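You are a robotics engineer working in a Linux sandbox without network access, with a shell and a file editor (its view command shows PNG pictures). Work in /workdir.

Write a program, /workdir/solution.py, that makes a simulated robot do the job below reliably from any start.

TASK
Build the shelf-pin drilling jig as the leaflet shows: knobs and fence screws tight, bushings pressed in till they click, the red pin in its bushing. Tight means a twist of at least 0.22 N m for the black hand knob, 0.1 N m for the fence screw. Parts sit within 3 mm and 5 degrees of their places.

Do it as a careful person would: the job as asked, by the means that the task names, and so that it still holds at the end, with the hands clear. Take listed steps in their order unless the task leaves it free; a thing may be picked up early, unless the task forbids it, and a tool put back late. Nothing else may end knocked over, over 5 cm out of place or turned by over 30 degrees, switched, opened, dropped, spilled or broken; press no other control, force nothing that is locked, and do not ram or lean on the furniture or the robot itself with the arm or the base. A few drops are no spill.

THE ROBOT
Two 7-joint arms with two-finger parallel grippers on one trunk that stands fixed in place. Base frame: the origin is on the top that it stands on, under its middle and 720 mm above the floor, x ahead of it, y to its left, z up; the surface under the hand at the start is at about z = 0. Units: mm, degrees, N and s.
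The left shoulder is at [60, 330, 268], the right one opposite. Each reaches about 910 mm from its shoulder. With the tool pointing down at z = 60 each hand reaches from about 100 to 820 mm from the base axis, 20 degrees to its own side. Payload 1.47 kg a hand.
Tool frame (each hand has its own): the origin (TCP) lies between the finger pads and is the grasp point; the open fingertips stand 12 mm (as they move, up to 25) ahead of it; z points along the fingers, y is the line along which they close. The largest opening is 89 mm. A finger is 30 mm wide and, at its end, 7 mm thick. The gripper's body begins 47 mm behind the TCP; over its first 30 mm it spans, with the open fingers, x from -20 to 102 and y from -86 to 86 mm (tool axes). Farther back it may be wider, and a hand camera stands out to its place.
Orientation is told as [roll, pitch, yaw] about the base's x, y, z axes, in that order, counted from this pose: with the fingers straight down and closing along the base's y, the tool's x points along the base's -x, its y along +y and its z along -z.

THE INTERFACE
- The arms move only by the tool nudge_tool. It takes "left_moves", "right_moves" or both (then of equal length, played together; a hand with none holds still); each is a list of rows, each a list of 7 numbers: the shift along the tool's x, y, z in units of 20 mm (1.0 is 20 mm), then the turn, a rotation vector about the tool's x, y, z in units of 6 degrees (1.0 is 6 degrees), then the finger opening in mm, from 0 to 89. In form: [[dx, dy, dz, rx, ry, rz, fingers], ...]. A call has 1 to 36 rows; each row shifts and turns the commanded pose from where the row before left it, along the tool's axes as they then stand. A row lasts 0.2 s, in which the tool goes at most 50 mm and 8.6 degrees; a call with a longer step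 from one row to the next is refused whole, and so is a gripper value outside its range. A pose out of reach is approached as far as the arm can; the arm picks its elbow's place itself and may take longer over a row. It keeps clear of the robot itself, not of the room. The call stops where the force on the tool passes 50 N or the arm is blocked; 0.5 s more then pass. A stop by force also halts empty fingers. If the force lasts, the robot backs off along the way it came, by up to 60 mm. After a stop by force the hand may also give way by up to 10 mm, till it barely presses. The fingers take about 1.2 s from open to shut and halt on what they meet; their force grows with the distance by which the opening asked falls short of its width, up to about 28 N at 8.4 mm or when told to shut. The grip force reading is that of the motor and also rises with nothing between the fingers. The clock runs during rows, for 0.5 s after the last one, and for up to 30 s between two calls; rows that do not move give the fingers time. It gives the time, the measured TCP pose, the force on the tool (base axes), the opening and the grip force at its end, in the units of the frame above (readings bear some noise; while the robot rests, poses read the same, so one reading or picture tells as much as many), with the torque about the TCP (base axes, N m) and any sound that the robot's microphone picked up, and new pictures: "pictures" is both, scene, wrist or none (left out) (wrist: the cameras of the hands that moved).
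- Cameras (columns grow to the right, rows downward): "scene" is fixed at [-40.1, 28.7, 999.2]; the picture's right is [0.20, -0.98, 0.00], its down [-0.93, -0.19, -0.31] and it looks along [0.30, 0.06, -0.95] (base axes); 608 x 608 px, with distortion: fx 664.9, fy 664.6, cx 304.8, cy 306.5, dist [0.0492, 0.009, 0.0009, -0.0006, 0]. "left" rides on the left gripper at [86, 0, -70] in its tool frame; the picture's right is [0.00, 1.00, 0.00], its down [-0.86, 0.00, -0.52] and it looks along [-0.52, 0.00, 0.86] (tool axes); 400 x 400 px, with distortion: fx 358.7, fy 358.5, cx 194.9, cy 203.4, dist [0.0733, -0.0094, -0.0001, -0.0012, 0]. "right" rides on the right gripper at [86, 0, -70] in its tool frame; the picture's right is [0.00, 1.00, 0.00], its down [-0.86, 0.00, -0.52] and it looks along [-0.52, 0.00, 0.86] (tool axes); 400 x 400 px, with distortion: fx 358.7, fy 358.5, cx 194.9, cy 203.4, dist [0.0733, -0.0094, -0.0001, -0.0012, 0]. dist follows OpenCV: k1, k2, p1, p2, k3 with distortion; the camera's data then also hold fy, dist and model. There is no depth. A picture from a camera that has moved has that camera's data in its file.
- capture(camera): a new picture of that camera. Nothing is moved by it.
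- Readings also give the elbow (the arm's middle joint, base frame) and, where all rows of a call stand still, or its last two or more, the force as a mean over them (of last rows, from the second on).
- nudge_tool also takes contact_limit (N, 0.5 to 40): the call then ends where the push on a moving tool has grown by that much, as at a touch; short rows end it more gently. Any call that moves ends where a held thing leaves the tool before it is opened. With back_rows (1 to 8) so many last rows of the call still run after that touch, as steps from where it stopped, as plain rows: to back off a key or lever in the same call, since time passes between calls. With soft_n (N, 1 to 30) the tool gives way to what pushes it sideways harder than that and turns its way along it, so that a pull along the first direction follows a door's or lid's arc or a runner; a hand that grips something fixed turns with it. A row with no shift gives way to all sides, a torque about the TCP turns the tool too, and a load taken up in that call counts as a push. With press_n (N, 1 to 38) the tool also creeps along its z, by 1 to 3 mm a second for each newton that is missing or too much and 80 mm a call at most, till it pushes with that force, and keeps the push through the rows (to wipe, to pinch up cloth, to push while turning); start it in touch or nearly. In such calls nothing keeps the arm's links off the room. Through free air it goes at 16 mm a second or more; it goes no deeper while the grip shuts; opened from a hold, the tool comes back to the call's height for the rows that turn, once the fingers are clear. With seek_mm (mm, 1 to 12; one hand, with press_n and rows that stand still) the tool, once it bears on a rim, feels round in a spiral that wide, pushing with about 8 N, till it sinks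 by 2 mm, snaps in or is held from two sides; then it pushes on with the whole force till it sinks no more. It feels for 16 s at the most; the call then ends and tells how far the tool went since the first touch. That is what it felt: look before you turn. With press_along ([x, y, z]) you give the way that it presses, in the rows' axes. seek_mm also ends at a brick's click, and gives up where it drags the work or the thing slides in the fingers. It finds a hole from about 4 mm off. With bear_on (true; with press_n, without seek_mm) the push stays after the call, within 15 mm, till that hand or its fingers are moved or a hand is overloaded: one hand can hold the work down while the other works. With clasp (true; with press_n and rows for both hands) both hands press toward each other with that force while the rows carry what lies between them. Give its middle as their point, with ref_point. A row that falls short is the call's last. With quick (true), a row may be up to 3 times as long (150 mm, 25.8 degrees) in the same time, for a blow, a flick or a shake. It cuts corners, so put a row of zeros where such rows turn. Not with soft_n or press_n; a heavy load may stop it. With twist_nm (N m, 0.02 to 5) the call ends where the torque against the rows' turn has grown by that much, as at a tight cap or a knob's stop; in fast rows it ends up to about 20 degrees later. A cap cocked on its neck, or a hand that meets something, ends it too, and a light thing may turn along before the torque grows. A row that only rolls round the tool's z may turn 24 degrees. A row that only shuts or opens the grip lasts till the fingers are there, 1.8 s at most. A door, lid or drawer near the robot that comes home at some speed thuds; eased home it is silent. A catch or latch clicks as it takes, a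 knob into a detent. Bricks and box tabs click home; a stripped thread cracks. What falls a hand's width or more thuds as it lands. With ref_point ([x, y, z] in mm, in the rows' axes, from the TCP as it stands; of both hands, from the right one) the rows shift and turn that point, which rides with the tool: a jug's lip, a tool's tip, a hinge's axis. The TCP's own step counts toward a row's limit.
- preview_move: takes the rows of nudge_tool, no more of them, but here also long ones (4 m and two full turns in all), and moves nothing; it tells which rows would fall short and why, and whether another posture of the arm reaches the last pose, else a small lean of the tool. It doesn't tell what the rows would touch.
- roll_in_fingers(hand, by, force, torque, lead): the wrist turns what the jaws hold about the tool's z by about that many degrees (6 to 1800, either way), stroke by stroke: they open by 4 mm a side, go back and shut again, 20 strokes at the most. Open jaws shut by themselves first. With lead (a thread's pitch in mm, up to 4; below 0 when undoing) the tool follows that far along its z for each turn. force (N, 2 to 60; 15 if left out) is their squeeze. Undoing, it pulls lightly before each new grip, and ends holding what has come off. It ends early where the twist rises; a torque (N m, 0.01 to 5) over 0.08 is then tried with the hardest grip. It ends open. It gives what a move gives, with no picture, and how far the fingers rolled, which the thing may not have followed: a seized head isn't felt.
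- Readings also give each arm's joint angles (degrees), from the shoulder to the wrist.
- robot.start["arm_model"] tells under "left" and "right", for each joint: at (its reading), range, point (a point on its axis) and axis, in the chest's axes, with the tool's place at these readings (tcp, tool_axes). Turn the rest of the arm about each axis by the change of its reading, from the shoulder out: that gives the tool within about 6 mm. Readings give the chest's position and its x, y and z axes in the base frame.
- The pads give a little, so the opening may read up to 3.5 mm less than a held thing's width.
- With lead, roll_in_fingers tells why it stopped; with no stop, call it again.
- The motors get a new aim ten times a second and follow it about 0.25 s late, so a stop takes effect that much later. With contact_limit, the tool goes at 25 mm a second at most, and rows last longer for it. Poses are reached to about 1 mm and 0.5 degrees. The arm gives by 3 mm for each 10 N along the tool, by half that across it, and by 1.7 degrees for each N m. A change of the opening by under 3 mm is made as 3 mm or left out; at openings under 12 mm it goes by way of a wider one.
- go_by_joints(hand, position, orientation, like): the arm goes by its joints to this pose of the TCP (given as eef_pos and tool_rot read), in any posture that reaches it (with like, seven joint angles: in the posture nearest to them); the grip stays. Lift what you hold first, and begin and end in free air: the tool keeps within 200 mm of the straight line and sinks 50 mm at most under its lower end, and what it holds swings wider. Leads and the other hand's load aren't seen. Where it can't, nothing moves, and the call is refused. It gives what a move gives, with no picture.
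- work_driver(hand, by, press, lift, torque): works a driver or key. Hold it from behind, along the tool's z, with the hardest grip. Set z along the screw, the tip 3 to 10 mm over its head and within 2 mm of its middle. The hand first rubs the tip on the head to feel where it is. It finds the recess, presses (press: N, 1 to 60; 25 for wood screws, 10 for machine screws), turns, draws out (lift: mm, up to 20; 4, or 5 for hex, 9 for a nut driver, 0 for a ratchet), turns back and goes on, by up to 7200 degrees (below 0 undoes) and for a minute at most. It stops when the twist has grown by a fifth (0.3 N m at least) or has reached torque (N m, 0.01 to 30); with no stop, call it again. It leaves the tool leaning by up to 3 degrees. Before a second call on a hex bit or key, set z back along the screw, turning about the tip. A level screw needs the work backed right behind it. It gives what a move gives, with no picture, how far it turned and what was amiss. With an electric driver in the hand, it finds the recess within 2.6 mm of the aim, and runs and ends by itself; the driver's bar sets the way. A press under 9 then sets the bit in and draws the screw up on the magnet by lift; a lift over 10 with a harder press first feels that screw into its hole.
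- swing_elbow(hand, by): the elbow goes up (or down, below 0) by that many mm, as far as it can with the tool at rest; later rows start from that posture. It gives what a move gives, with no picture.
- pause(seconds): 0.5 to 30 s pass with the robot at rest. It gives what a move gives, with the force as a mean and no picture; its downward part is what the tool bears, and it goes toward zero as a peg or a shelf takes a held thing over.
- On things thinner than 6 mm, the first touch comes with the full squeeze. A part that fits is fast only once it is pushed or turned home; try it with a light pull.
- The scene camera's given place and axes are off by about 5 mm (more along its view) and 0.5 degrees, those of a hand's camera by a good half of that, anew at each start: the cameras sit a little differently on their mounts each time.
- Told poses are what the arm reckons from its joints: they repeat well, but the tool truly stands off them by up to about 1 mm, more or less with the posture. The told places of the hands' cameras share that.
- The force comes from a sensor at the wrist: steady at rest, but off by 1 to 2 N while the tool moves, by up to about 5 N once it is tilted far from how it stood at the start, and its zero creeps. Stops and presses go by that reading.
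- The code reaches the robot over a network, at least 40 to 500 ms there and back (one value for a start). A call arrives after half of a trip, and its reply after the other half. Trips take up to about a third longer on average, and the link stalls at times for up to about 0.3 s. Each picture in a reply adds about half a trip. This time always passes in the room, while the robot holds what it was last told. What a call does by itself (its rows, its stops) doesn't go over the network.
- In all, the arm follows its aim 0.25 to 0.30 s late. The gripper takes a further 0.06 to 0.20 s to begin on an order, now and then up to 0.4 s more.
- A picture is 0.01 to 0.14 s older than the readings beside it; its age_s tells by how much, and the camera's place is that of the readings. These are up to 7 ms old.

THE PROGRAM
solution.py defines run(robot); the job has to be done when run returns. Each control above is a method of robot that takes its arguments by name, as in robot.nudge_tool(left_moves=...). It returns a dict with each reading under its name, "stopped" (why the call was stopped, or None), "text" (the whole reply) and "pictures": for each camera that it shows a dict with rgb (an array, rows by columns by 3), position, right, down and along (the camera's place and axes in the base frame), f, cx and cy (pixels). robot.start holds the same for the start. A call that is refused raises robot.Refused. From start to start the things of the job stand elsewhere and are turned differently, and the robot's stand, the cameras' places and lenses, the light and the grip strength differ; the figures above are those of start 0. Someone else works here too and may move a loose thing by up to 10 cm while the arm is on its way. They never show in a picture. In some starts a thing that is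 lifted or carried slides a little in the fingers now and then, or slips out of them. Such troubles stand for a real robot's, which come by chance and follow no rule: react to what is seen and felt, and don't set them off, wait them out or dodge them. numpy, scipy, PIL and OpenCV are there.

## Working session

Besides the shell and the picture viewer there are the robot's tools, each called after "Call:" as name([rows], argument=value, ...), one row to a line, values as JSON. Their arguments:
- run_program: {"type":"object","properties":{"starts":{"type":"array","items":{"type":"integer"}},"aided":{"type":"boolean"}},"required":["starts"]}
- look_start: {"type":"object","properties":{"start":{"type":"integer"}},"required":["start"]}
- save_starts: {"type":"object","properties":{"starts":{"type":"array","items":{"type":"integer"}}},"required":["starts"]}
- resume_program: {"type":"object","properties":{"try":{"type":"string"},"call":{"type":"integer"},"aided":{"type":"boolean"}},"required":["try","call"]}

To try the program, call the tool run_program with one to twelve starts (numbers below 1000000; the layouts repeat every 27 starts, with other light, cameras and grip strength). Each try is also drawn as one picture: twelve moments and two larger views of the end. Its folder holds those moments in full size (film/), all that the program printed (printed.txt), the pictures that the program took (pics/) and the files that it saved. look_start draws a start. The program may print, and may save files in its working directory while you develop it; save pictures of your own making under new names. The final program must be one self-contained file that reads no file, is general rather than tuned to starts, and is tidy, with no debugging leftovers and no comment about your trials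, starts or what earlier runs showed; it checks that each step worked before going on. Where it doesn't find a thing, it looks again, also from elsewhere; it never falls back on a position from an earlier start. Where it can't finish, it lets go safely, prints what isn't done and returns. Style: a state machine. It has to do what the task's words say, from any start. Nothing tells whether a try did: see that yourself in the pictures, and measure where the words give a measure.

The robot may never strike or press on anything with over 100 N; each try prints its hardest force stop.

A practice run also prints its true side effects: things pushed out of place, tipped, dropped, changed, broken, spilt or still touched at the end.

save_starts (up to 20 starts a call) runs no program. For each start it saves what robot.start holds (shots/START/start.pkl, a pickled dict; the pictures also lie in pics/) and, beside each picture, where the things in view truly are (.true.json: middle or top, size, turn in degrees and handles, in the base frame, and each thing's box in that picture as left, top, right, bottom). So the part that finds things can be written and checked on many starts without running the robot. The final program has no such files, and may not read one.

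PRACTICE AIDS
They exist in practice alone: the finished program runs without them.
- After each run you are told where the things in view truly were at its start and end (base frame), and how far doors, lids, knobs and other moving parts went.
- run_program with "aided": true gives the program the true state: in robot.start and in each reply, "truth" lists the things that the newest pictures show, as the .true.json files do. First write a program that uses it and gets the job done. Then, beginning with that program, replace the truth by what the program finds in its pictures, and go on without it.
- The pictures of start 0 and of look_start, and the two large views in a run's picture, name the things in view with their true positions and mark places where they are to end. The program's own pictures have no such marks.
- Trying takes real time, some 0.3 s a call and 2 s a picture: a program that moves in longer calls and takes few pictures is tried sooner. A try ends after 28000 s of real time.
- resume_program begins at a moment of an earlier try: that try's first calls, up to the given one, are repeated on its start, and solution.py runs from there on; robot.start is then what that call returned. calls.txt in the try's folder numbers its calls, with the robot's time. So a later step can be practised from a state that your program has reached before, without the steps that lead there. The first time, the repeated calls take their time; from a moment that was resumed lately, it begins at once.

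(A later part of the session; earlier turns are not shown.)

Call:
run_program(starts=[479,480,481,482,483,484,485,486,487,488,489,490])

```text
start 479: the program ran to its end; ended at 1523 s after 791 calls; force stops 0; side effects: none; picture: runs/089_start479/film.png
truly, at the start (base frame, mm): jig base middle [270.0, 60.0, 37.0], turned -90.0 degrees; guide bar middle [383.0, 57.0, 9.0], turned -91.0 degrees; jig fence middle [445.0, 91.0, 10.0], turned -95.0 degrees; jig spacer middle [375.0, 298.0, 10.0], turned -95.0 degrees; fender washer middle [254.0, -165.0, 29.0], turned -90.0 degrees; jig spacer middle [349.0, 402.0, 10.0], turned -64.0 degrees; fender washer middle [272.0, -206.0, 19.0], turned -87.0 degrees; index pin middle [306.0, -245.0, 26.0], turned -90.0 degrees; drill bushing middle [254.0, 365.0, 21.0], turned -90.0 degrees; drill bushing middle [254.0, 315.0, 21.0], turned -90.0 degrees; drill bushing middle [254.0, 265.0, 21.0], turned -90.0 degrees; drill bushing middle [306.0, 365.0, 21.0], turned -90.0 degrees; drill bushing middle [306.0, 315.0, 21.0], turned -90.0 degrees; drill bushing middle [306.0, 265.0, 21.0], turned -90.0 degrees; black hand knob middle [400.0, 245.0, 11.0], turned -91.0 degrees; fence screw middle [306.0, -145.0, 21.0], turned -90.0 degrees
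truly, at the end (base frame, mm): jig base middle [267.0, 63.0, 37.0], turned -89.0 degrees; guide bar middle [245.0, 62.0, 47.0], turned -89.0 degrees; jig fence middle [292.0, 63.0, 24.0], turned -89.0 degrees; index pin middle [243.0, 142.0, 59.0], turned -91.0 degrees; drill bushing middle [244.0, 78.0, 53.0], turned -89.0 degrees; drill bushing middle [246.0, 14.0, 53.0], turned -90.0 degrees; drill bushing middle [246.0, -18.0, 53.0], turned -89.0 degrees; drill bushing middle [243.0, 142.0, 53.0], turned -90.0 degrees; drill bushing middle [245.0, 46.0, 53.0], turned -89.0 degrees; drill bushing middle [244.0, 110.0, 53.0], turned -90.0 degrees; black hand knob middle [246.0, -62.0, 69.0], turned -130.0 degrees; fence screw middle [291.0, 133.0, 21.0], turned -164.0 degrees; black hand knob middle [243.0, 187.0, 69.0], turned -110.0 degrees; fence screw middle [293.0, -7.0, 21.0], turned -163.0 degrees; pressure bar middle [283.0, 520.0, 15.0], turned -90.0 degrees; maple strip middle [280.0, 570.0, 16.0], turned -91.0 degrees
start knob 2: the fingers missed the knob
The jig is built.

start 480: the program ran to its end; ended at 1741 s after 831 calls; force stops 0; side effects: none; picture: runs/089_start480/film.png
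truly, at the start (base frame, mm): jig base middle [270.0, 60.0, 37.0], turned -90.0 degrees; guide bar middle [372.0, 86.0, 9.0], turned -93.0 degrees; jig fence middle [443.0, 52.0, 10.0], turned -89.0 degrees; jig spacer middle [348.0, 279.0, 10.0], turned -82.0 degrees; fender washer middle [254.0, -182.0, 24.0], turned -98.0 degrees; jig spacer middle [369.0, 364.0, 10.0], turned -104.0 degrees; fender washer middle [254.0, -225.0, 29.0], turned -90.0 degrees; index pin middle [306.0, -245.0, 26.0], turned -90.0 degrees; drill bushing middle [254.0, 365.0, 21.0], turned -90.0 degrees; drill bushing middle [254.0, 315.0, 21.0], turned -90.0 degrees; drill bushing middle [254.0, 265.0, 21.0], turned -90.0 degrees; drill bushing middle [306.0, 365.0, 21.0], turned -90.0 degrees; drill bushing middle [306.0, 315.0, 21.0], turned -90.0 degrees; drill bushing middle [306.0, 265.0, 21.0], turned -90.0 degrees; black hand knob middle [411.0, 275.0, 11.0], turned -69.0 degrees; fence screw middle [306.0, -145.0, 21.0], turned -90.0 degrees
truly, at the end (base frame, mm): jig base middle [282.0, 62.0, 37.0], turned -92.0 degrees; guide bar middle [260.0, 63.0, 47.0], turned -92.0 degrees; jig fence middle [307.0, 62.0, 24.0], turned -92.0 degrees; jig spacer middle [265.0, 188.0, 28.0], turned 6.0 degrees; fender washer middle [265.0, 188.0, 57.0], turned -61.0 degrees; index pin middle [263.0, 143.0, 59.0], turned -94.0 degrees; drill bushing middle [257.0, -17.0, 53.0], turned -92.0 degrees; drill bushing middle [260.0, 79.0, 53.0], turned -92.0 degrees; drill bushing middle [262.0, 111.0, 53.0], turned -92.0 degrees; drill bushing middle [258.0, 15.0, 53.0], turned -92.0 degrees; drill bushing middle [259.0, 47.0, 53.0], turned -92.0 degrees; drill bushing middle [263.0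, 143.0, 53.0], turned -94.0 degrees; black hand knob middle [264.0, 188.0, 69.0], turned -111.0 degrees; fence screw middle [304.0, -8.0, 21.0], turned -167.0 degrees; black hand knob middle [255.0, -61.0, 69.0], turned -101.0 degrees; fence screw middle [310.0, 132.0, 21.0], turned -169.0 degrees
set screw 2: the screw is not where it was
The jig is built.

start 481: the program ran to its end; ended at 1920 s after 975 calls; force stops 1, the hardest at 50 N; side effects: none; picture: runs/089_start481/film.png
truly, at the start (base frame, mm): jig base middle [270.0, 60.0, 37.0], turned -90.0 degrees; guide bar middle [379.0, 58.0, 9.0], turned -89.0 degrees; jig fence middle [435.0, 94.0, 10.0], turned -94.0 degrees; jig spacer middle [358.0, 252.0, 10.0], turned -90.0 degrees; fender washer middle [258.0, -180.0, 24.0], turned -73.0 degrees; jig spacer middle [360.0, 338.0, 10.0], turned -103.0 degrees; fender washer middle [254.0, -225.0, 29.0], turned -90.0 degrees; index pin middle [306.0, -245.0, 26.0], turned -90.0 degrees; drill bushing middle [254.0, 365.0, 21.0], turned -90.0 degrees; drill bushing middle [254.0, 315.0, 21.0], turned -90.0 degrees; drill bushing middle [254.0, 265.0, 21.0], turned -90.0 degrees; drill bushing middle [306.0, 365.0, 21.0], turned -90.0 degrees; drill bushing middle [306.0, 315.0, 21.0], turned -90.0 degrees; drill bushing middle [306.0, 265.0, 21.0], turned -90.0 degrees; black hand knob middle [419.0, 254.0, 11.0], turned -78.0 degrees; fence screw middle [306.0, -145.0, 21.0], turned -90.0 degrees
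truly, at the end (base frame, mm): jig base middle [268.0, 65.0, 37.0], turned -93.0 degrees; guide bar middle [245.0, 65.0, 47.0], turned -93.0 degrees; jig fence middle [293.0, 64.0, 24.0], turned -93.0 degrees; index pin middle [249.0, 145.0, 59.0], turned -83.0 degrees; drill bushing middle [249.0, 145.0, 53.0], turned -94.0 degrees; drill bushing middle [242.0, -15.0, 53.0], turned -92.0 degrees; drill bushing middle [245.0, 49.0, 53.0], turned -92.0 degrees; drill bushing middle [246.0, 81.0, 53.0], turned -93.0 degrees; drill bushing middle [248.0, 113.0, 53.0], turned -93.0 degrees; drill bushing middle [243.0, 17.0, 53.0], turned -81.0 degrees; black hand knob middle [251.0, 191.0, 69.0], turned -120.0 degrees; fence screw middle [290.0, -6.0, 21.0], turned -168.0 degrees; black hand knob middle [240.0, -59.0, 69.0], turned -113.0 degrees; fence screw middle [296.0, 133.0, 21.0], turned -166.0 degrees; pressure bar middle [283.0, 520.0, 15.0], turned -90.0 degrees; maple strip middle [280.0, 570.0, 16.0], turned -91.0 degrees
fit guide bar 1: the guide bar does not go in
fit guide bar 1: the guide bar does not go in
start knob 2: the fingers missed the knob
The jig is built.

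start 482: the program ran to its end; ended at 2412 s after 1171 calls; force stops 0; side effects: none; picture: runs/089_start482/film.png
truly, at the start (base frame, mm): jig base middle [270.0, 60.0, 37.0], turned -90.0 degrees; guide bar middle [385.0, 69.0, 9.0], turned -89.0 degrees; jig fence middle [440.0, 55.0, 10.0], turned -91.0 degrees; jig spacer middle [363.0, 253.0, 10.0], turned -117.0 degrees; fender washer middle [248.0, -186.0, 19.0], turned -96.0 degrees; jig spacer middle [375.0, 353.0, 10.0], turned -88.0 degrees; fender washer middle [254.0, -225.0, 29.0], turned -90.0 degrees; index pin middle [306.0, -245.0, 26.0], turned -90.0 degrees; drill bushing middle [254.0, 365.0, 21.0], turned -90.0 degrees; drill bushing middle [254.0, 315.0, 21.0], turned -90.0 degrees; drill bushing middle [254.0, 265.0, 21.0], turned -90.0 degrees; drill bushing middle [306.0, 365.0, 21.0], turned -90.0 degrees; drill bushing middle [306.0, 315.0, 21.0], turned -90.0 degrees; drill bushing middle [306.0, 265.0, 21.0], turned -90.0 degrees; black hand knob middle [421.0, 271.0, 11.0], turned -85.0 degrees; fence screw middle [306.0, -145.0, 21.0], turned -90.0 degrees
truly, at the end (base frame, mm): jig base middle [270.0, 60.0, 37.0], turned -92.0 degrees; guide bar middle [248.0, 60.0, 47.0], turned -92.0 degrees; jig fence middle [440.0, 55.0, 10.0], turned -91.0 degrees; index pin middle [306.0, -245.0, 26.0], turned -90.0 degrees; drill bushing middle [249.0, 76.0, 53.0], turned -91.0 degrees; drill bushing middle [246.0, -20.0, 53.0], turned -91.0 degrees; drill bushing middle [248.0, 44.0, 53.0], turned -92.0 degrees; drill bushing middle [247.0, 12.0, 53.0], turned -93.0 degrees; drill bushing middle [250.0, 108.0, 53.0], turned -92.0 degrees; drill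 bushing middle [382.0, 206.0, 13.0], turned -117.0 degrees; black hand knob middle [252.0, 186.0, 69.0], turned -126.0 degrees; fence screw middle [306.0, -145.0, 21.0], turned -90.0 degrees; black hand knob middle [244.0, -64.0, 69.0], turned -122.0 degrees; fence screw middle [306.0, -195.0, 21.0], turned -90.0 degrees; pressure bar middle [283.0, 520.0, 15.0], turned -90.0 degrees; maple strip middle [280.0, 570.0, 16.0], turned -91.0 degrees
fit guide bar 1: the guide bar has slipped from the fingers
press in bushing 6: the bushing has slipped from the fingers
press in bushing 6: the fingers missed the bushing
press in bushing 6: the right hand was stopped on its way
press in bushing 6: the bushing is not where it was
press in bushing 6: the fingers missed the bushing
press in bushing 6: the bushing is not where it was
press in bushing 6: the bushing is not where it was
press in bushing 6: the fingers missed the bushing
press in bushing 6: the fingers missed the bushing
press in bushing 6: the bushing is not where it was
press in bushing 6: the fingers missed the bushing
press in bushing 6: the bushing is not where it was
Not done: "press in bushing 6" and all that follows it.

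start 483: the program ran to its end; ended at 1670 s after 883 calls; force stops 0; side effects: none; picture: runs/089_start483/film.png
truly, at the start (base frame, mm): jig base middle [270.0, 60.0, 37.0], turned -90.0 degrees; guide bar middle [385.0, 39.0, 9.0], turned -93.0 degrees; jig fence middle [443.0, 67.0, 10.0], turned -93.0 degrees; jig spacer middle [425.0, 224.0, 10.0], turned -103.0 degrees; fender washer middle [260.0, -143.0, 19.0], turned -86.0 degrees; jig spacer middle [370.0, 237.0, 10.0], turned -62.0 degrees; fender washer middle [269.0, -222.0, 24.0], turned -90.0 degrees; index pin middle [306.0, -245.0, 26.0], turned -90.0 degrees; drill bushing middle [254.0, 365.0, 21.0], turned -90.0 degrees; drill bushing middle [254.0, 315.0, 21.0], turned -90.0 degrees; drill bushing middle [254.0, 265.0, 21.0], turned -90.0 degrees; drill bushing middle [306.0, 365.0, 21.0], turned -90.0 degrees; drill bushing middle [306.0, 315.0, 21.0], turned -90.0 degrees; drill bushing middle [306.0, 265.0, 21.0], turned -90.0 degrees; black hand knob middle [366.0, 306.0, 11.0], turned -75.0 degrees; fence screw middle [306.0, -145.0, 21.0], turned -90.0 degrees
truly, at the end (base frame, mm): jig base middle [272.0, 66.0, 37.0], turned -95.0 degrees; guide bar middle [250.0, 68.0, 47.0], turned -95.0 degrees; jig fence middle [297.0, 64.0, 24.0], turned -95.0 degrees; index pin middle [257.0, 148.0, 59.0], turned -95.0 degrees; drill bushing middle [246.0, 20.0, 53.0], turned -91.0 degrees; drill bushing middle [252.0, 84.0, 53.0], turned -93.0 degrees; drill bushing middle [257.0, 148.0, 53.0], turned -95.0 degrees; drill bushing middle [244.0, -12.0, 53.0], turned -93.0 degrees; drill bushing middle [249.0, 52.0, 53.0], turned -94.0 degrees; drill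 bushing middle [255.0, 116.0, 53.0], turned -95.0 degrees; black hand knob middle [260.0, 193.0, 69.0], turned -61.0 degrees; fence screw middle [291.0, -5.0, 21.0], turned -169.0 degrees; black hand knob middle [239.0, -56.0, 69.0], turned -93.0 degrees; fence screw middle [303.0, 134.0, 21.0], turned -170.0 degrees; pressure bar middle [283.0, 520.0, 15.0], turned -90.0 degrees; maple strip middle [280.0, 570.0, 16.0], turned -91.0 degrees
fit washer 1: the fingers do not get behind the washer
The jig is built.

start 484: the program ran to its end; ended at 1828 s after 925 calls; force stops 0; side effects: none; picture: runs/089_start484/film.png
truly, at the start (base frame, mm): jig base middle [270.0, 60.0, 37.0], turned -90.0 degrees; guide bar middle [375.0, 93.0, 9.0], turned -91.0 degrees; jig fence middle [429.0, 37.0, 10.0], turned -87.0 degrees; jig spacer middle [452.0, 198.0, 10.0], turned -78.0 degrees; fender washer middle [265.0, -181.0, 19.0], turned -83.0 degrees; jig spacer middle [381.0, 284.0, 10.0], turned -104.0 degrees; fender washer middle [254.0, -225.0, 29.0], turned -90.0 degrees; index pin middle [306.0, -245.0, 26.0], turned -90.0 degrees; drill bushing middle [254.0, 365.0, 21.0], turned -90.0 degrees; drill bushing middle [254.0, 315.0, 21.0], turned -90.0 degrees; drill bushing middle [254.0, 265.0, 21.0], turned -90.0 degrees; drill bushing middle [306.0, 365.0, 21.0], turned -90.0 degrees; drill bushing middle [306.0, 315.0, 21.0], turned -90.0 degrees; drill bushing middle [306.0, 265.0, 21.0], turned -90.0 degrees; black hand knob middle [438.0, 282.0, 11.0], turned -91.0 degrees; fence screw middle [306.0, -145.0, 21.0], turned -90.0 degrees
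truly, at the end (base frame, mm): jig base middle [275.0, 74.0, 37.0], turned -95.0 degrees; guide bar middle [253.0, 75.0, 47.0], turned -95.0 degrees; jig fence middle [300.0, 72.0, 24.0], turned -95.0 degrees; fender washer middle [264.0, 200.0, 57.0], turned -45.0 degrees; jig spacer middle [243.0, -49.0, 28.0], turned -149.0 degrees; fender washer middle [243.0, -49.0, 57.0], turned -77.0 degrees; index pin middle [260.0, 155.0, 59.0], turned -96.0 degrees; drill bushing middle [247.0, -4.0, 53.0], turned -82.0 degrees; drill bushing middle [255.0, 91.0, 53.0], turned -95.0 degrees; drill bushing middle [252.0, 59.0, 53.0], turned -93.0 degrees; drill bushing middle [257.0, 123.0, 53.0], turned -94.0 degrees; drill bushing middle [249.0, 27.0, 53.0], turned -94.0 degrees; drill bushing middle [260.0, 155.0, 53.0], turned -94.0 degrees; black hand knob middle [264.0, 201.0, 69.0], turned -131.0 degrees; fence screw middle [306.0, 142.0, 21.0], turned -173.0 degrees; black hand knob middle [242.0, -48.0, 69.0], turned -109.0 degrees
fit guide bar 1: the fingers do not get round the guide bar
start knob 2: the knob does not go in
The jig is built.

start 485: the program ran to its end; ended at 1642 s after 751 calls; force stops 1, the hardest at 50 N; side effects: none; picture: runs/089_start485/film.png
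truly, at the start (base frame, mm): jig base middle [270.0, 60.0, 37.0], turned -90.0 degrees; guide bar middle [380.0, 47.0, 9.0], turned -92.0 degrees; jig fence middle [429.0, 83.0, 10.0], turned -89.0 degrees; jig spacer middle [388.0, 284.0, 10.0], turned -80.0 degrees; fender washer middle [271.0, -185.0, 19.0], turned -93.0 degrees; jig spacer middle [350.0, 384.0, 10.0], turned -98.0 degrees; fender washer middle [254.0, -225.0, 29.0], turned -90.0 degrees; index pin middle [306.0, -245.0, 26.0], turned -90.0 degrees; drill bushing middle [254.0, 365.0, 21.0], turned -90.0 degrees; drill bushing middle [254.0, 315.0, 21.0], turned -90.0 degrees; drill bushing middle [254.0, 265.0, 21.0], turned -90.0 degrees; drill bushing middle [306.0, 365.0, 21.0], turned -90.0 degrees; drill bushing middle [306.0, 315.0, 21.0], turned -90.0 degrees; drill bushing middle [306.0, 265.0, 21.0], turned -90.0 degrees; black hand knob middle [373.0, 231.0, 11.0], turned -90.0 degrees; fence screw middle [306.0, -145.0, 21.0], turned -90.0 degrees
truly, at the end (base frame, mm): jig base middle [270.0, 62.0, 37.0], turned -92.0 degrees; guide bar middle [249.0, 62.0, 47.0], turned -92.0 degrees; jig fence middle [295.0, 61.0, 24.0], turned -92.0 degrees; index pin middle [251.0, 142.0, 59.0], turned -92.0 degrees; drill bushing middle [247.0, -18.0, 53.0], turned -91.0 degrees; drill bushing middle [248.0, 46.0, 53.0], turned -91.0 degrees; drill bushing middle [250.0, 110.0, 53.0], turned -91.0 degrees; drill bushing middle [251.0, 142.0, 53.0], turned -91.0 degrees; drill bushing middle [247.0, 14.0, 53.0], turned -91.0 degrees; drill bushing middle [249.0, 78.0, 53.0], turned -89.0 degrees; black hand knob middle [252.0, 188.0, 69.0], turned -133.0 degrees; fence screw middle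 [293.0, -9.0, 21.0], turned -168.0 degrees; black hand knob middle [244.0, -62.0, 69.0], turned -135.0 degrees; fence screw middle [297.0, 131.0, 21.0], turned -179.0 degrees; pressure bar middle [283.0, 520.0, 15.0], turned -90.0 degrees; maple strip middle [280.0, 570.0, 16.0], turned -91.0 degrees
The jig is built.

start 486: the program ran to its end; ended at 1572 s after 811 calls; force stops 0; side effects: none; picture: runs/089_start486/film.png
truly, at the start (base frame, mm): jig base middle [270.0, 60.0, 37.0], turned -90.0 degrees; guide bar middle [373.0, 77.0, 9.0], turned -91.0 degrees; jig fence middle [446.0, 43.0, 10.0], turned -82.0 degrees; jig spacer middle [382.0, 282.0, 10.0], turned -81.0 degrees; fender washer middle [254.0, -165.0, 29.0], turned -90.0 degrees; jig spacer middle [350.0, 346.0, 10.0], turned -115.0 degrees; fender washer middle [254.0, -225.0, 29.0], turned -77.0 degrees; index pin middle [306.0, -245.0, 26.0], turned -90.0 degrees; drill bushing middle [254.0, 365.0, 21.0], turned -90.0 degrees; drill bushing middle [254.0, 315.0, 21.0], turned -90.0 degrees; drill bushing middle [254.0, 265.0, 21.0], turned -90.0 degrees; drill bushing middle [306.0, 365.0, 21.0], turned -90.0 degrees; drill bushing middle [306.0, 315.0, 21.0], turned -90.0 degrees; drill bushing middle [306.0, 265.0, 21.0], turned -90.0 degrees; black hand knob middle [444.0, 220.0, 11.0], turned -88.0 degrees; fence screw middle [306.0, -145.0, 21.0], turned -90.0 degrees
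truly, at the end (base frame, mm): jig base middle [277.0, 61.0, 37.0], turned -91.0 degrees; guide bar middle [255.0, 62.0, 47.0], turned -91.0 degrees; jig fence middle [302.0, 61.0, 24.0], turned -91.0 degrees; index pin middle [256.0, 142.0, 59.0], turned -72.0 degrees; drill bushing middle [255.0, 78.0, 53.0], turned -70.0 degrees; drill bushing middle [255.0, 14.0, 53.0], turned -91.0 degrees; drill bushing middle [254.0, -18.0, 53.0], turned -91.0 degrees; drill bushing middle [256.0, 142.0, 53.0], turned -113.0 degrees; drill bushing middle [255.0, 46.0, 53.0], turned -91.0 degrees; drill bushing middle [256.0, 110.0, 53.0], turned -91.0 degrees; black hand knob middle [257.0, 187.0, 69.0], turned -124.0 degrees; fence screw middle [301.0, -9.0, 21.0], turned -167.0 degrees; black hand knob middle [253.0, -63.0, 69.0], turned -101.0 degrees; fence screw middle [303.0, 131.0, 21.0], turned -165.0 degrees; pressure bar middle [283.0, 520.0, 15.0], turned -90.0 degrees; maple strip middle [280.0, 570.0, 16.0], turned -91.0 degrees
press in bushing 5: the bushing has slipped from the fingers
The jig is built.

start 487: the program ran to its end; ended at 1424 s after 761 calls; force stops 1, the hardest at 50 N; side effects: none; picture: runs/089_start487/film.png
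truly, at the start (base frame, mm): jig base middle [270.0, 60.0, 37.0], turned -90.0 degrees; guide bar middle [371.0, 44.0, 9.0], turned -94.0 degrees; jig fence middle [439.0, 34.0, 10.0], turned -94.0 degrees; jig spacer middle [364.0, 243.0, 10.0], turned -59.0 degrees; fender washer middle [247.0, -185.0, 19.0], turned -96.0 degrees; jig spacer middle [380.0, 333.0, 10.0], turned -109.0 degrees; fender washer middle [254.0, -225.0, 29.0], turned -90.0 degrees; index pin middle [306.0, -245.0, 26.0], turned -90.0 degrees; drill bushing middle [254.0, 365.0, 21.0], turned -90.0 degrees; drill bushing middle [254.0, 315.0, 21.0], turned -90.0 degrees; drill bushing middle [254.0, 265.0, 21.0], turned -90.0 degrees; drill bushing middle [306.0, 365.0, 21.0], turned -90.0 degrees; drill bushing middle [306.0, 315.0, 21.0], turned -90.0 degrees; drill bushing middle [306.0, 265.0, 21.0], turned -90.0 degrees; black hand knob middle [460.0, 236.0, 11.0], turned -73.0 degrees; fence screw middle [306.0, -145.0, 21.0], turned -90.0 degrees
truly, at the end (base frame, mm): jig base middle [269.0, 55.0, 37.0], turned -90.0 degrees; guide bar middle [247.0, 54.0, 47.0], turned -90.0 degrees; jig fence middle [294.0, 55.0, 24.0], turned -90.0 degrees; index pin middle [247.0, 134.0, 59.0], turned -90.0 degrees; drill bushing middle [247.0, 134.0, 53.0], turned -90.0 degrees; drill bushing middle [247.0, 38.0, 53.0], turned -91.0 degrees; drill bushing middle [248.0, -26.0, 53.0], turned -90.0 degrees; drill bushing middle [247.0, 70.0, 53.0], turned -90.0 degrees; drill bushing middle [247.0, 6.0, 53.0], turned -90.0 degrees; drill bushing middle [247.0, 102.0, 53.0], turned -90.0 degrees; black hand knob middle [248.0, -70.0, 69.0], turned -108.0 degrees; fence screw middle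 [294.0, 125.0, 21.0], turned -165.0 degrees; black hand knob middle [246.0, 180.0, 69.0], turned -78.0 degrees; fence screw middle [295.0, -15.0, 21.0], turned -163.0 degrees; pressure bar middle [283.0, 520.0, 15.0], turned -90.0 degrees; maple strip middle [280.0, 570.0, 16.0], turned -91.0 degrees
The jig is built.

start 488: the program ran to its end; ended at 1840 s after 916 calls; force stops 0; side effects: none; picture: runs/089_start488/film.png
truly, at the start (base frame, mm): jig base middle [270.0, 60.0, 37.0], turned -90.0 degrees; guide bar middle [371.0, 55.0, 9.0], turned -89.0 degrees; jig fence middle [445.0, 31.0, 10.0], turned -96.0 degrees; jig spacer middle [373.0, 258.0, 10.0], turned -86.0 degrees; fender washer middle [257.0, -184.0, 19.0], turned -92.0 degrees; jig spacer middle [503.0, 317.0, 10.0], turned -93.0 degrees; fender washer middle [254.0, -225.0, 29.0], turned -90.0 degrees; index pin middle [306.0, -245.0, 26.0], turned -90.0 degrees; drill bushing middle [254.0, 365.0, 21.0], turned -90.0 degrees; drill bushing middle [254.0, 315.0, 21.0], turned -90.0 degrees; drill bushing middle [254.0, 265.0, 21.0], turned -90.0 degrees; drill bushing middle [306.0, 365.0, 21.0], turned -90.0 degrees; drill bushing middle [306.0, 315.0, 21.0], turned -90.0 degrees; drill bushing middle [306.0, 265.0, 21.0], turned -90.0 degrees; black hand knob middle [451.0, 220.0, 11.0], turned -89.0 degrees; fence screw middle [306.0, -145.0, 21.0], turned -90.0 degrees
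truly, at the end (base frame, mm): jig base middle [272.0, 63.0, 37.0], turned -93.0 degrees; guide bar middle [249.0, 64.0, 47.0], turned -93.0 degrees; jig fence middle [297.0, 62.0, 24.0], turned -93.0 degrees; index pin middle [254.0, 144.0, 59.0], turned -93.0 degrees; drill bushing middle [245.0, -16.0, 53.0], turned -69.0 degrees; drill bushing middle [250.0, 80.0, 53.0], turned -92.0 degrees; drill bushing middle [249.0, 48.0, 53.0], turned -93.0 degrees; drill bushing middle [247.0, 16.0, 53.0], turned -92.0 degrees; drill bushing middle [252.0, 112.0, 53.0], turned -93.0 degrees; drill bushing middle [254.0, 144.0, 53.0], turned -93.0 degrees; black hand knob middle [243.0, -60.0, 69.0], turned -141.0 degrees; fence screw middle [300.0, 132.0, 21.0], turned -170.0 degrees; black hand knob middle [256.0, 189.0, 69.0], turned -115.0 degrees; fence screw middle [293.0, -8.0, 21.0], turned -168.0 degrees; pressure bar middle [283.0, 520.0, 15.0], turned -90.0 degrees; maple strip middle [280.0, 570.0, 16.0], turned -91.0 degrees
fit spacer 2: the fingers missed the spacer
fit guide bar 1: the guide bar does not go in
The jig is built.

start 489: the program ran to its end; ended at 1451 s after 769 calls; force stops 0; side effects: none; picture: runs/089_start489/film.png
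truly, at the start (base frame, mm): jig base middle [270.0, 60.0, 37.0], turned -90.0 degrees; guide bar middle [374.0, 69.0, 9.0], turned -91.0 degrees; jig fence middle [440.0, 74.0, 10.0], turned -89.0 degrees; jig spacer middle [424.0, 213.0, 10.0], turned -83.0 degrees; fender washer middle [269.0, -166.0, 25.0], turned -85.0 degrees; jig spacer middle [354.0, 388.0, 10.0], turned -85.0 degrees; fender washer middle [269.0, -220.0, 24.0], turned -87.0 degrees; index pin middle [306.0, -245.0, 26.0], turned -90.0 degrees; drill bushing middle [254.0, 365.0, 21.0], turned -90.0 degrees; drill bushing middle [254.0, 315.0, 21.0], turned -90.0 degrees; drill bushing middle [254.0, 265.0, 21.0], turned -90.0 degrees; drill bushing middle [306.0, 365.0, 21.0], turned -90.0 degrees; drill bushing middle [306.0, 315.0, 21.0], turned -90.0 degrees; drill bushing middle [306.0, 265.0, 21.0], turned -90.0 degrees; black hand knob middle [405.0, 279.0, 11.0], turned -81.0 degrees; fence screw middle [306.0, -145.0, 21.0], turned -90.0 degrees
truly, at the end (base frame, mm): jig base middle [269.0, 60.0, 37.0], turned -91.0 degrees; guide bar middle [247.0, 60.0, 47.0], turned -91.0 degrees; jig fence middle [294.0, 59.0, 24.0], turned -91.0 degrees; index pin middle [248.0, 140.0, 59.0], turned -91.0 degrees; drill bushing middle [248.0, 140.0, 53.0], turned -91.0 degrees; drill bushing middle [247.0, 76.0, 53.0], turned -91.0 degrees; drill bushing middle [247.0, 108.0, 53.0], turned -91.0 degrees; drill bushing middle [246.0, -20.0, 53.0], turned -90.0 degrees; drill bushing middle [246.0, 12.0, 53.0], turned -91.0 degrees; drill bushing middle [246.0, 44.0, 53.0], turned -91.0 degrees; black hand knob middle [249.0, 185.0, 69.0], turned -120.0 degrees; fence screw middle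 [293.0, -11.0, 21.0], turned -166.0 degrees; black hand knob middle [244.0, -65.0, 69.0], turned -78.0 degrees; fence screw middle [295.0, 129.0, 21.0], turned -166.0 degrees; pressure bar middle [283.0, 520.0, 15.0], turned -90.0 degrees; maple strip middle [280.0, 570.0, 16.0], turned -91.0 degrees
The jig is built.

start 490: the program ran to its end; ended at 2211 s after 1071 calls; force stops 0; side effects: none; picture: runs/089_start490/film.png
truly, at the start (base frame, mm): jig base middle [220.0, 10.0, 37.0], turned -90.0 degrees; guide bar middle [332.0, -21.0, 9.0], turned -95.0 degrees; jig fence middle [397.0, 8.0, 10.0], turned -86.0 degrees; jig spacer middle [308.0, 206.0, 10.0], turned -101.0 degrees; fender washer middle [204.0, -215.0, 29.0], turned -90.0 degrees; jig spacer middle [309.0, 282.0, 10.0], turned -89.0 degrees; fender washer middle [204.0, -274.0, 29.0], turned -89.0 degrees; index pin middle [256.0, -295.0, 26.0], turned -90.0 degrees; drill bushing middle [204.0, 265.0, 21.0], turned -90.0 degrees; drill bushing middle [204.0, 215.0, 21.0], turned -90.0 degrees; drill bushing middle [256.0, 315.0, 21.0], turned -90.0 degrees; drill bushing middle [256.0, 265.0, 21.0], turned -90.0 degrees; drill bushing middle [256.0, 215.0, 21.0], turned -90.0 degrees; black hand knob middle [406.0, 203.0, 11.0], turned -104.0 degrees; fence screw middle [256.0, -195.0, 21.0], turned -90.0 degrees; black hand knob middle [283.0, 379.0, 11.0], turned -50.0 degrees
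truly, at the end (base frame, mm): jig base middle [219.0, 13.0, 37.0], turned -92.0 degrees; guide bar middle [197.0, 13.0, 47.0], turned -92.0 degrees; jig fence middle [397.0, 8.0, 10.0], turned -86.0 degrees; jig spacer middle [202.0, 139.0, 28.0], turned -21.0 degrees; fender washer middle [201.0, 138.0, 57.0], turned -72.0 degrees; index pin middle [198.0, 182.0, 9.0], turned -102.0 degrees; drill bushing middle [195.0, -67.0, 53.0], turned -94.0 degrees; drill bushing middle [196.0, -35.0, 53.0], turned -90.0 degrees; drill bushing middle [199.0, 61.0, 53.0], turned -92.0 degrees; drill bushing middle [198.0, 29.0, 53.0], turned -92.0 degrees; drill bushing middle [197.0, -3.0, 53.0], turned -90.0 degrees; drill bushing middle [200.0, 93.0, 53.0], turned -92.0 degrees; black hand knob middle [202.0, 139.0, 69.0], turned 162.0 degrees; fence screw middle [256.0, -195.0, 21.0], turned -90.0 degrees; black hand knob middle [192.0, -111.0, 69.0], turned -92.0 degrees; fence screw middle [256.0, -245.0, 21.0], turned -90.0 degrees
fit washer 1: the washer does not go in
fit pin 1: the pin is not on its seat
fit pin 1: the fingers missed the pin
recover: the right hand was stopped on its way
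recover: the right hand was stopped on its way
fit pin 1: the fingers missed the pin
fit pin 1: the pin is not where it was
fit pin 1: the pin is not where it was
fit pin 1: the fingers missed the pin
fit pin 1: the pin is not where it was
fit pin 1: the right hand was stopped on its way
fit pin 1: the fingers missed the pin
fit pin 1: the pin is not where it was
Not done: "fit pin 1" and all that follows it.
```

```bash
cd /workdir && ls && cat runs/089_start482/printed.txt && echo ---- && cat runs/089_start490/printed.txt
```

```text
build.sh
cal1.pkl
camlib.py
corpus.py
corpus1.pkl
cview.py
dbg.py
dev.py
drop.txt
drop2.txt
e1.py
e2.py
e3.py
e4.py
e5.py
e6.py
ed.py
exp1.py
final_072.py
final_086.py
final_089.py
fr.sh
kin.py
last.sh
lg.sh
lib0.py
lib1.py
m1.png
m2.png
mont.py
montr.py
pic.sh
pics
prog.py
put.txt
rec.sh
res.py
runs
shots
solution.py
src
src_bak_0210
src_bak_0940
src_bak_1200
src_bak_1340
src_bak_1545
src_bak_1800
start0
survey.py
t1.py
t10.py
t11.py
t12.py
t13.py
t14.py
t15.py
t16.py
t2.py
t20.py
t21.py
t22.py
t23.py
t24.py
t25.py
t26.py
t27.py
t28.py
t29.py
t3.py
t30.py
t31.py
t32.py
t33.py
t34.py
t35.py
t36.py
t37.py
t38.py
t39.py
t4.py
t40.py
t41.py
t42.py
t43.py
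t44.py
t45.py
t46.py
t47.py
t48.py
t49.py
t49b.py
t5.py
t50.py
t6.py
t7.py
t8.py
t9.py
tr.sh
vis.py
x1.py
x2.py
x3.py
x4.py
x5.py
x6.py
fit guide bar 1: the guide bar has slipped from the fingers
press in bushing 6: the bushing has slipped from the fingers
press in bushing 6: the fingers missed the bushing
press in bushing 6: the right hand was stopped on its way
press in bushing 6: the bushing is not where it was
press in bushing 6: the fingers missed the bushing
press in bushing 6: the bushing is not where it was
press in bushing 6: the bushing is not where it was
press in bushing 6: the fingers missed the bushing
press in bushing 6: the fingers missed the bushing
press in bushing 6: the bushing is not where it was
press in bushing 6: the fingers missed the bushing
press in bushing 6: the bushing is not where it was
Not done: "press in bushing 6" and all that follows it.
----
fit washer 1: the washer does not go in
fit pin 1: the pin is not on its seat
fit pin 1: the fingers missed the pin
recover: the right hand was stopped on its way
recover: the right hand was stopped on its way
fit pin 1: the fingers missed the pin
fit pin 1: the pin is not where it was
fit pin 1: the pin is not where it was
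fit pin 1: the fingers missed the pin
fit pin 1: the pin is not where it was
fit pin 1: the right hand was stopped on its way
fit pin 1: the fingers missed the pin
fit pin 1: the pin is not where it was
Not done: "fit pin 1" and all that follows it.
```

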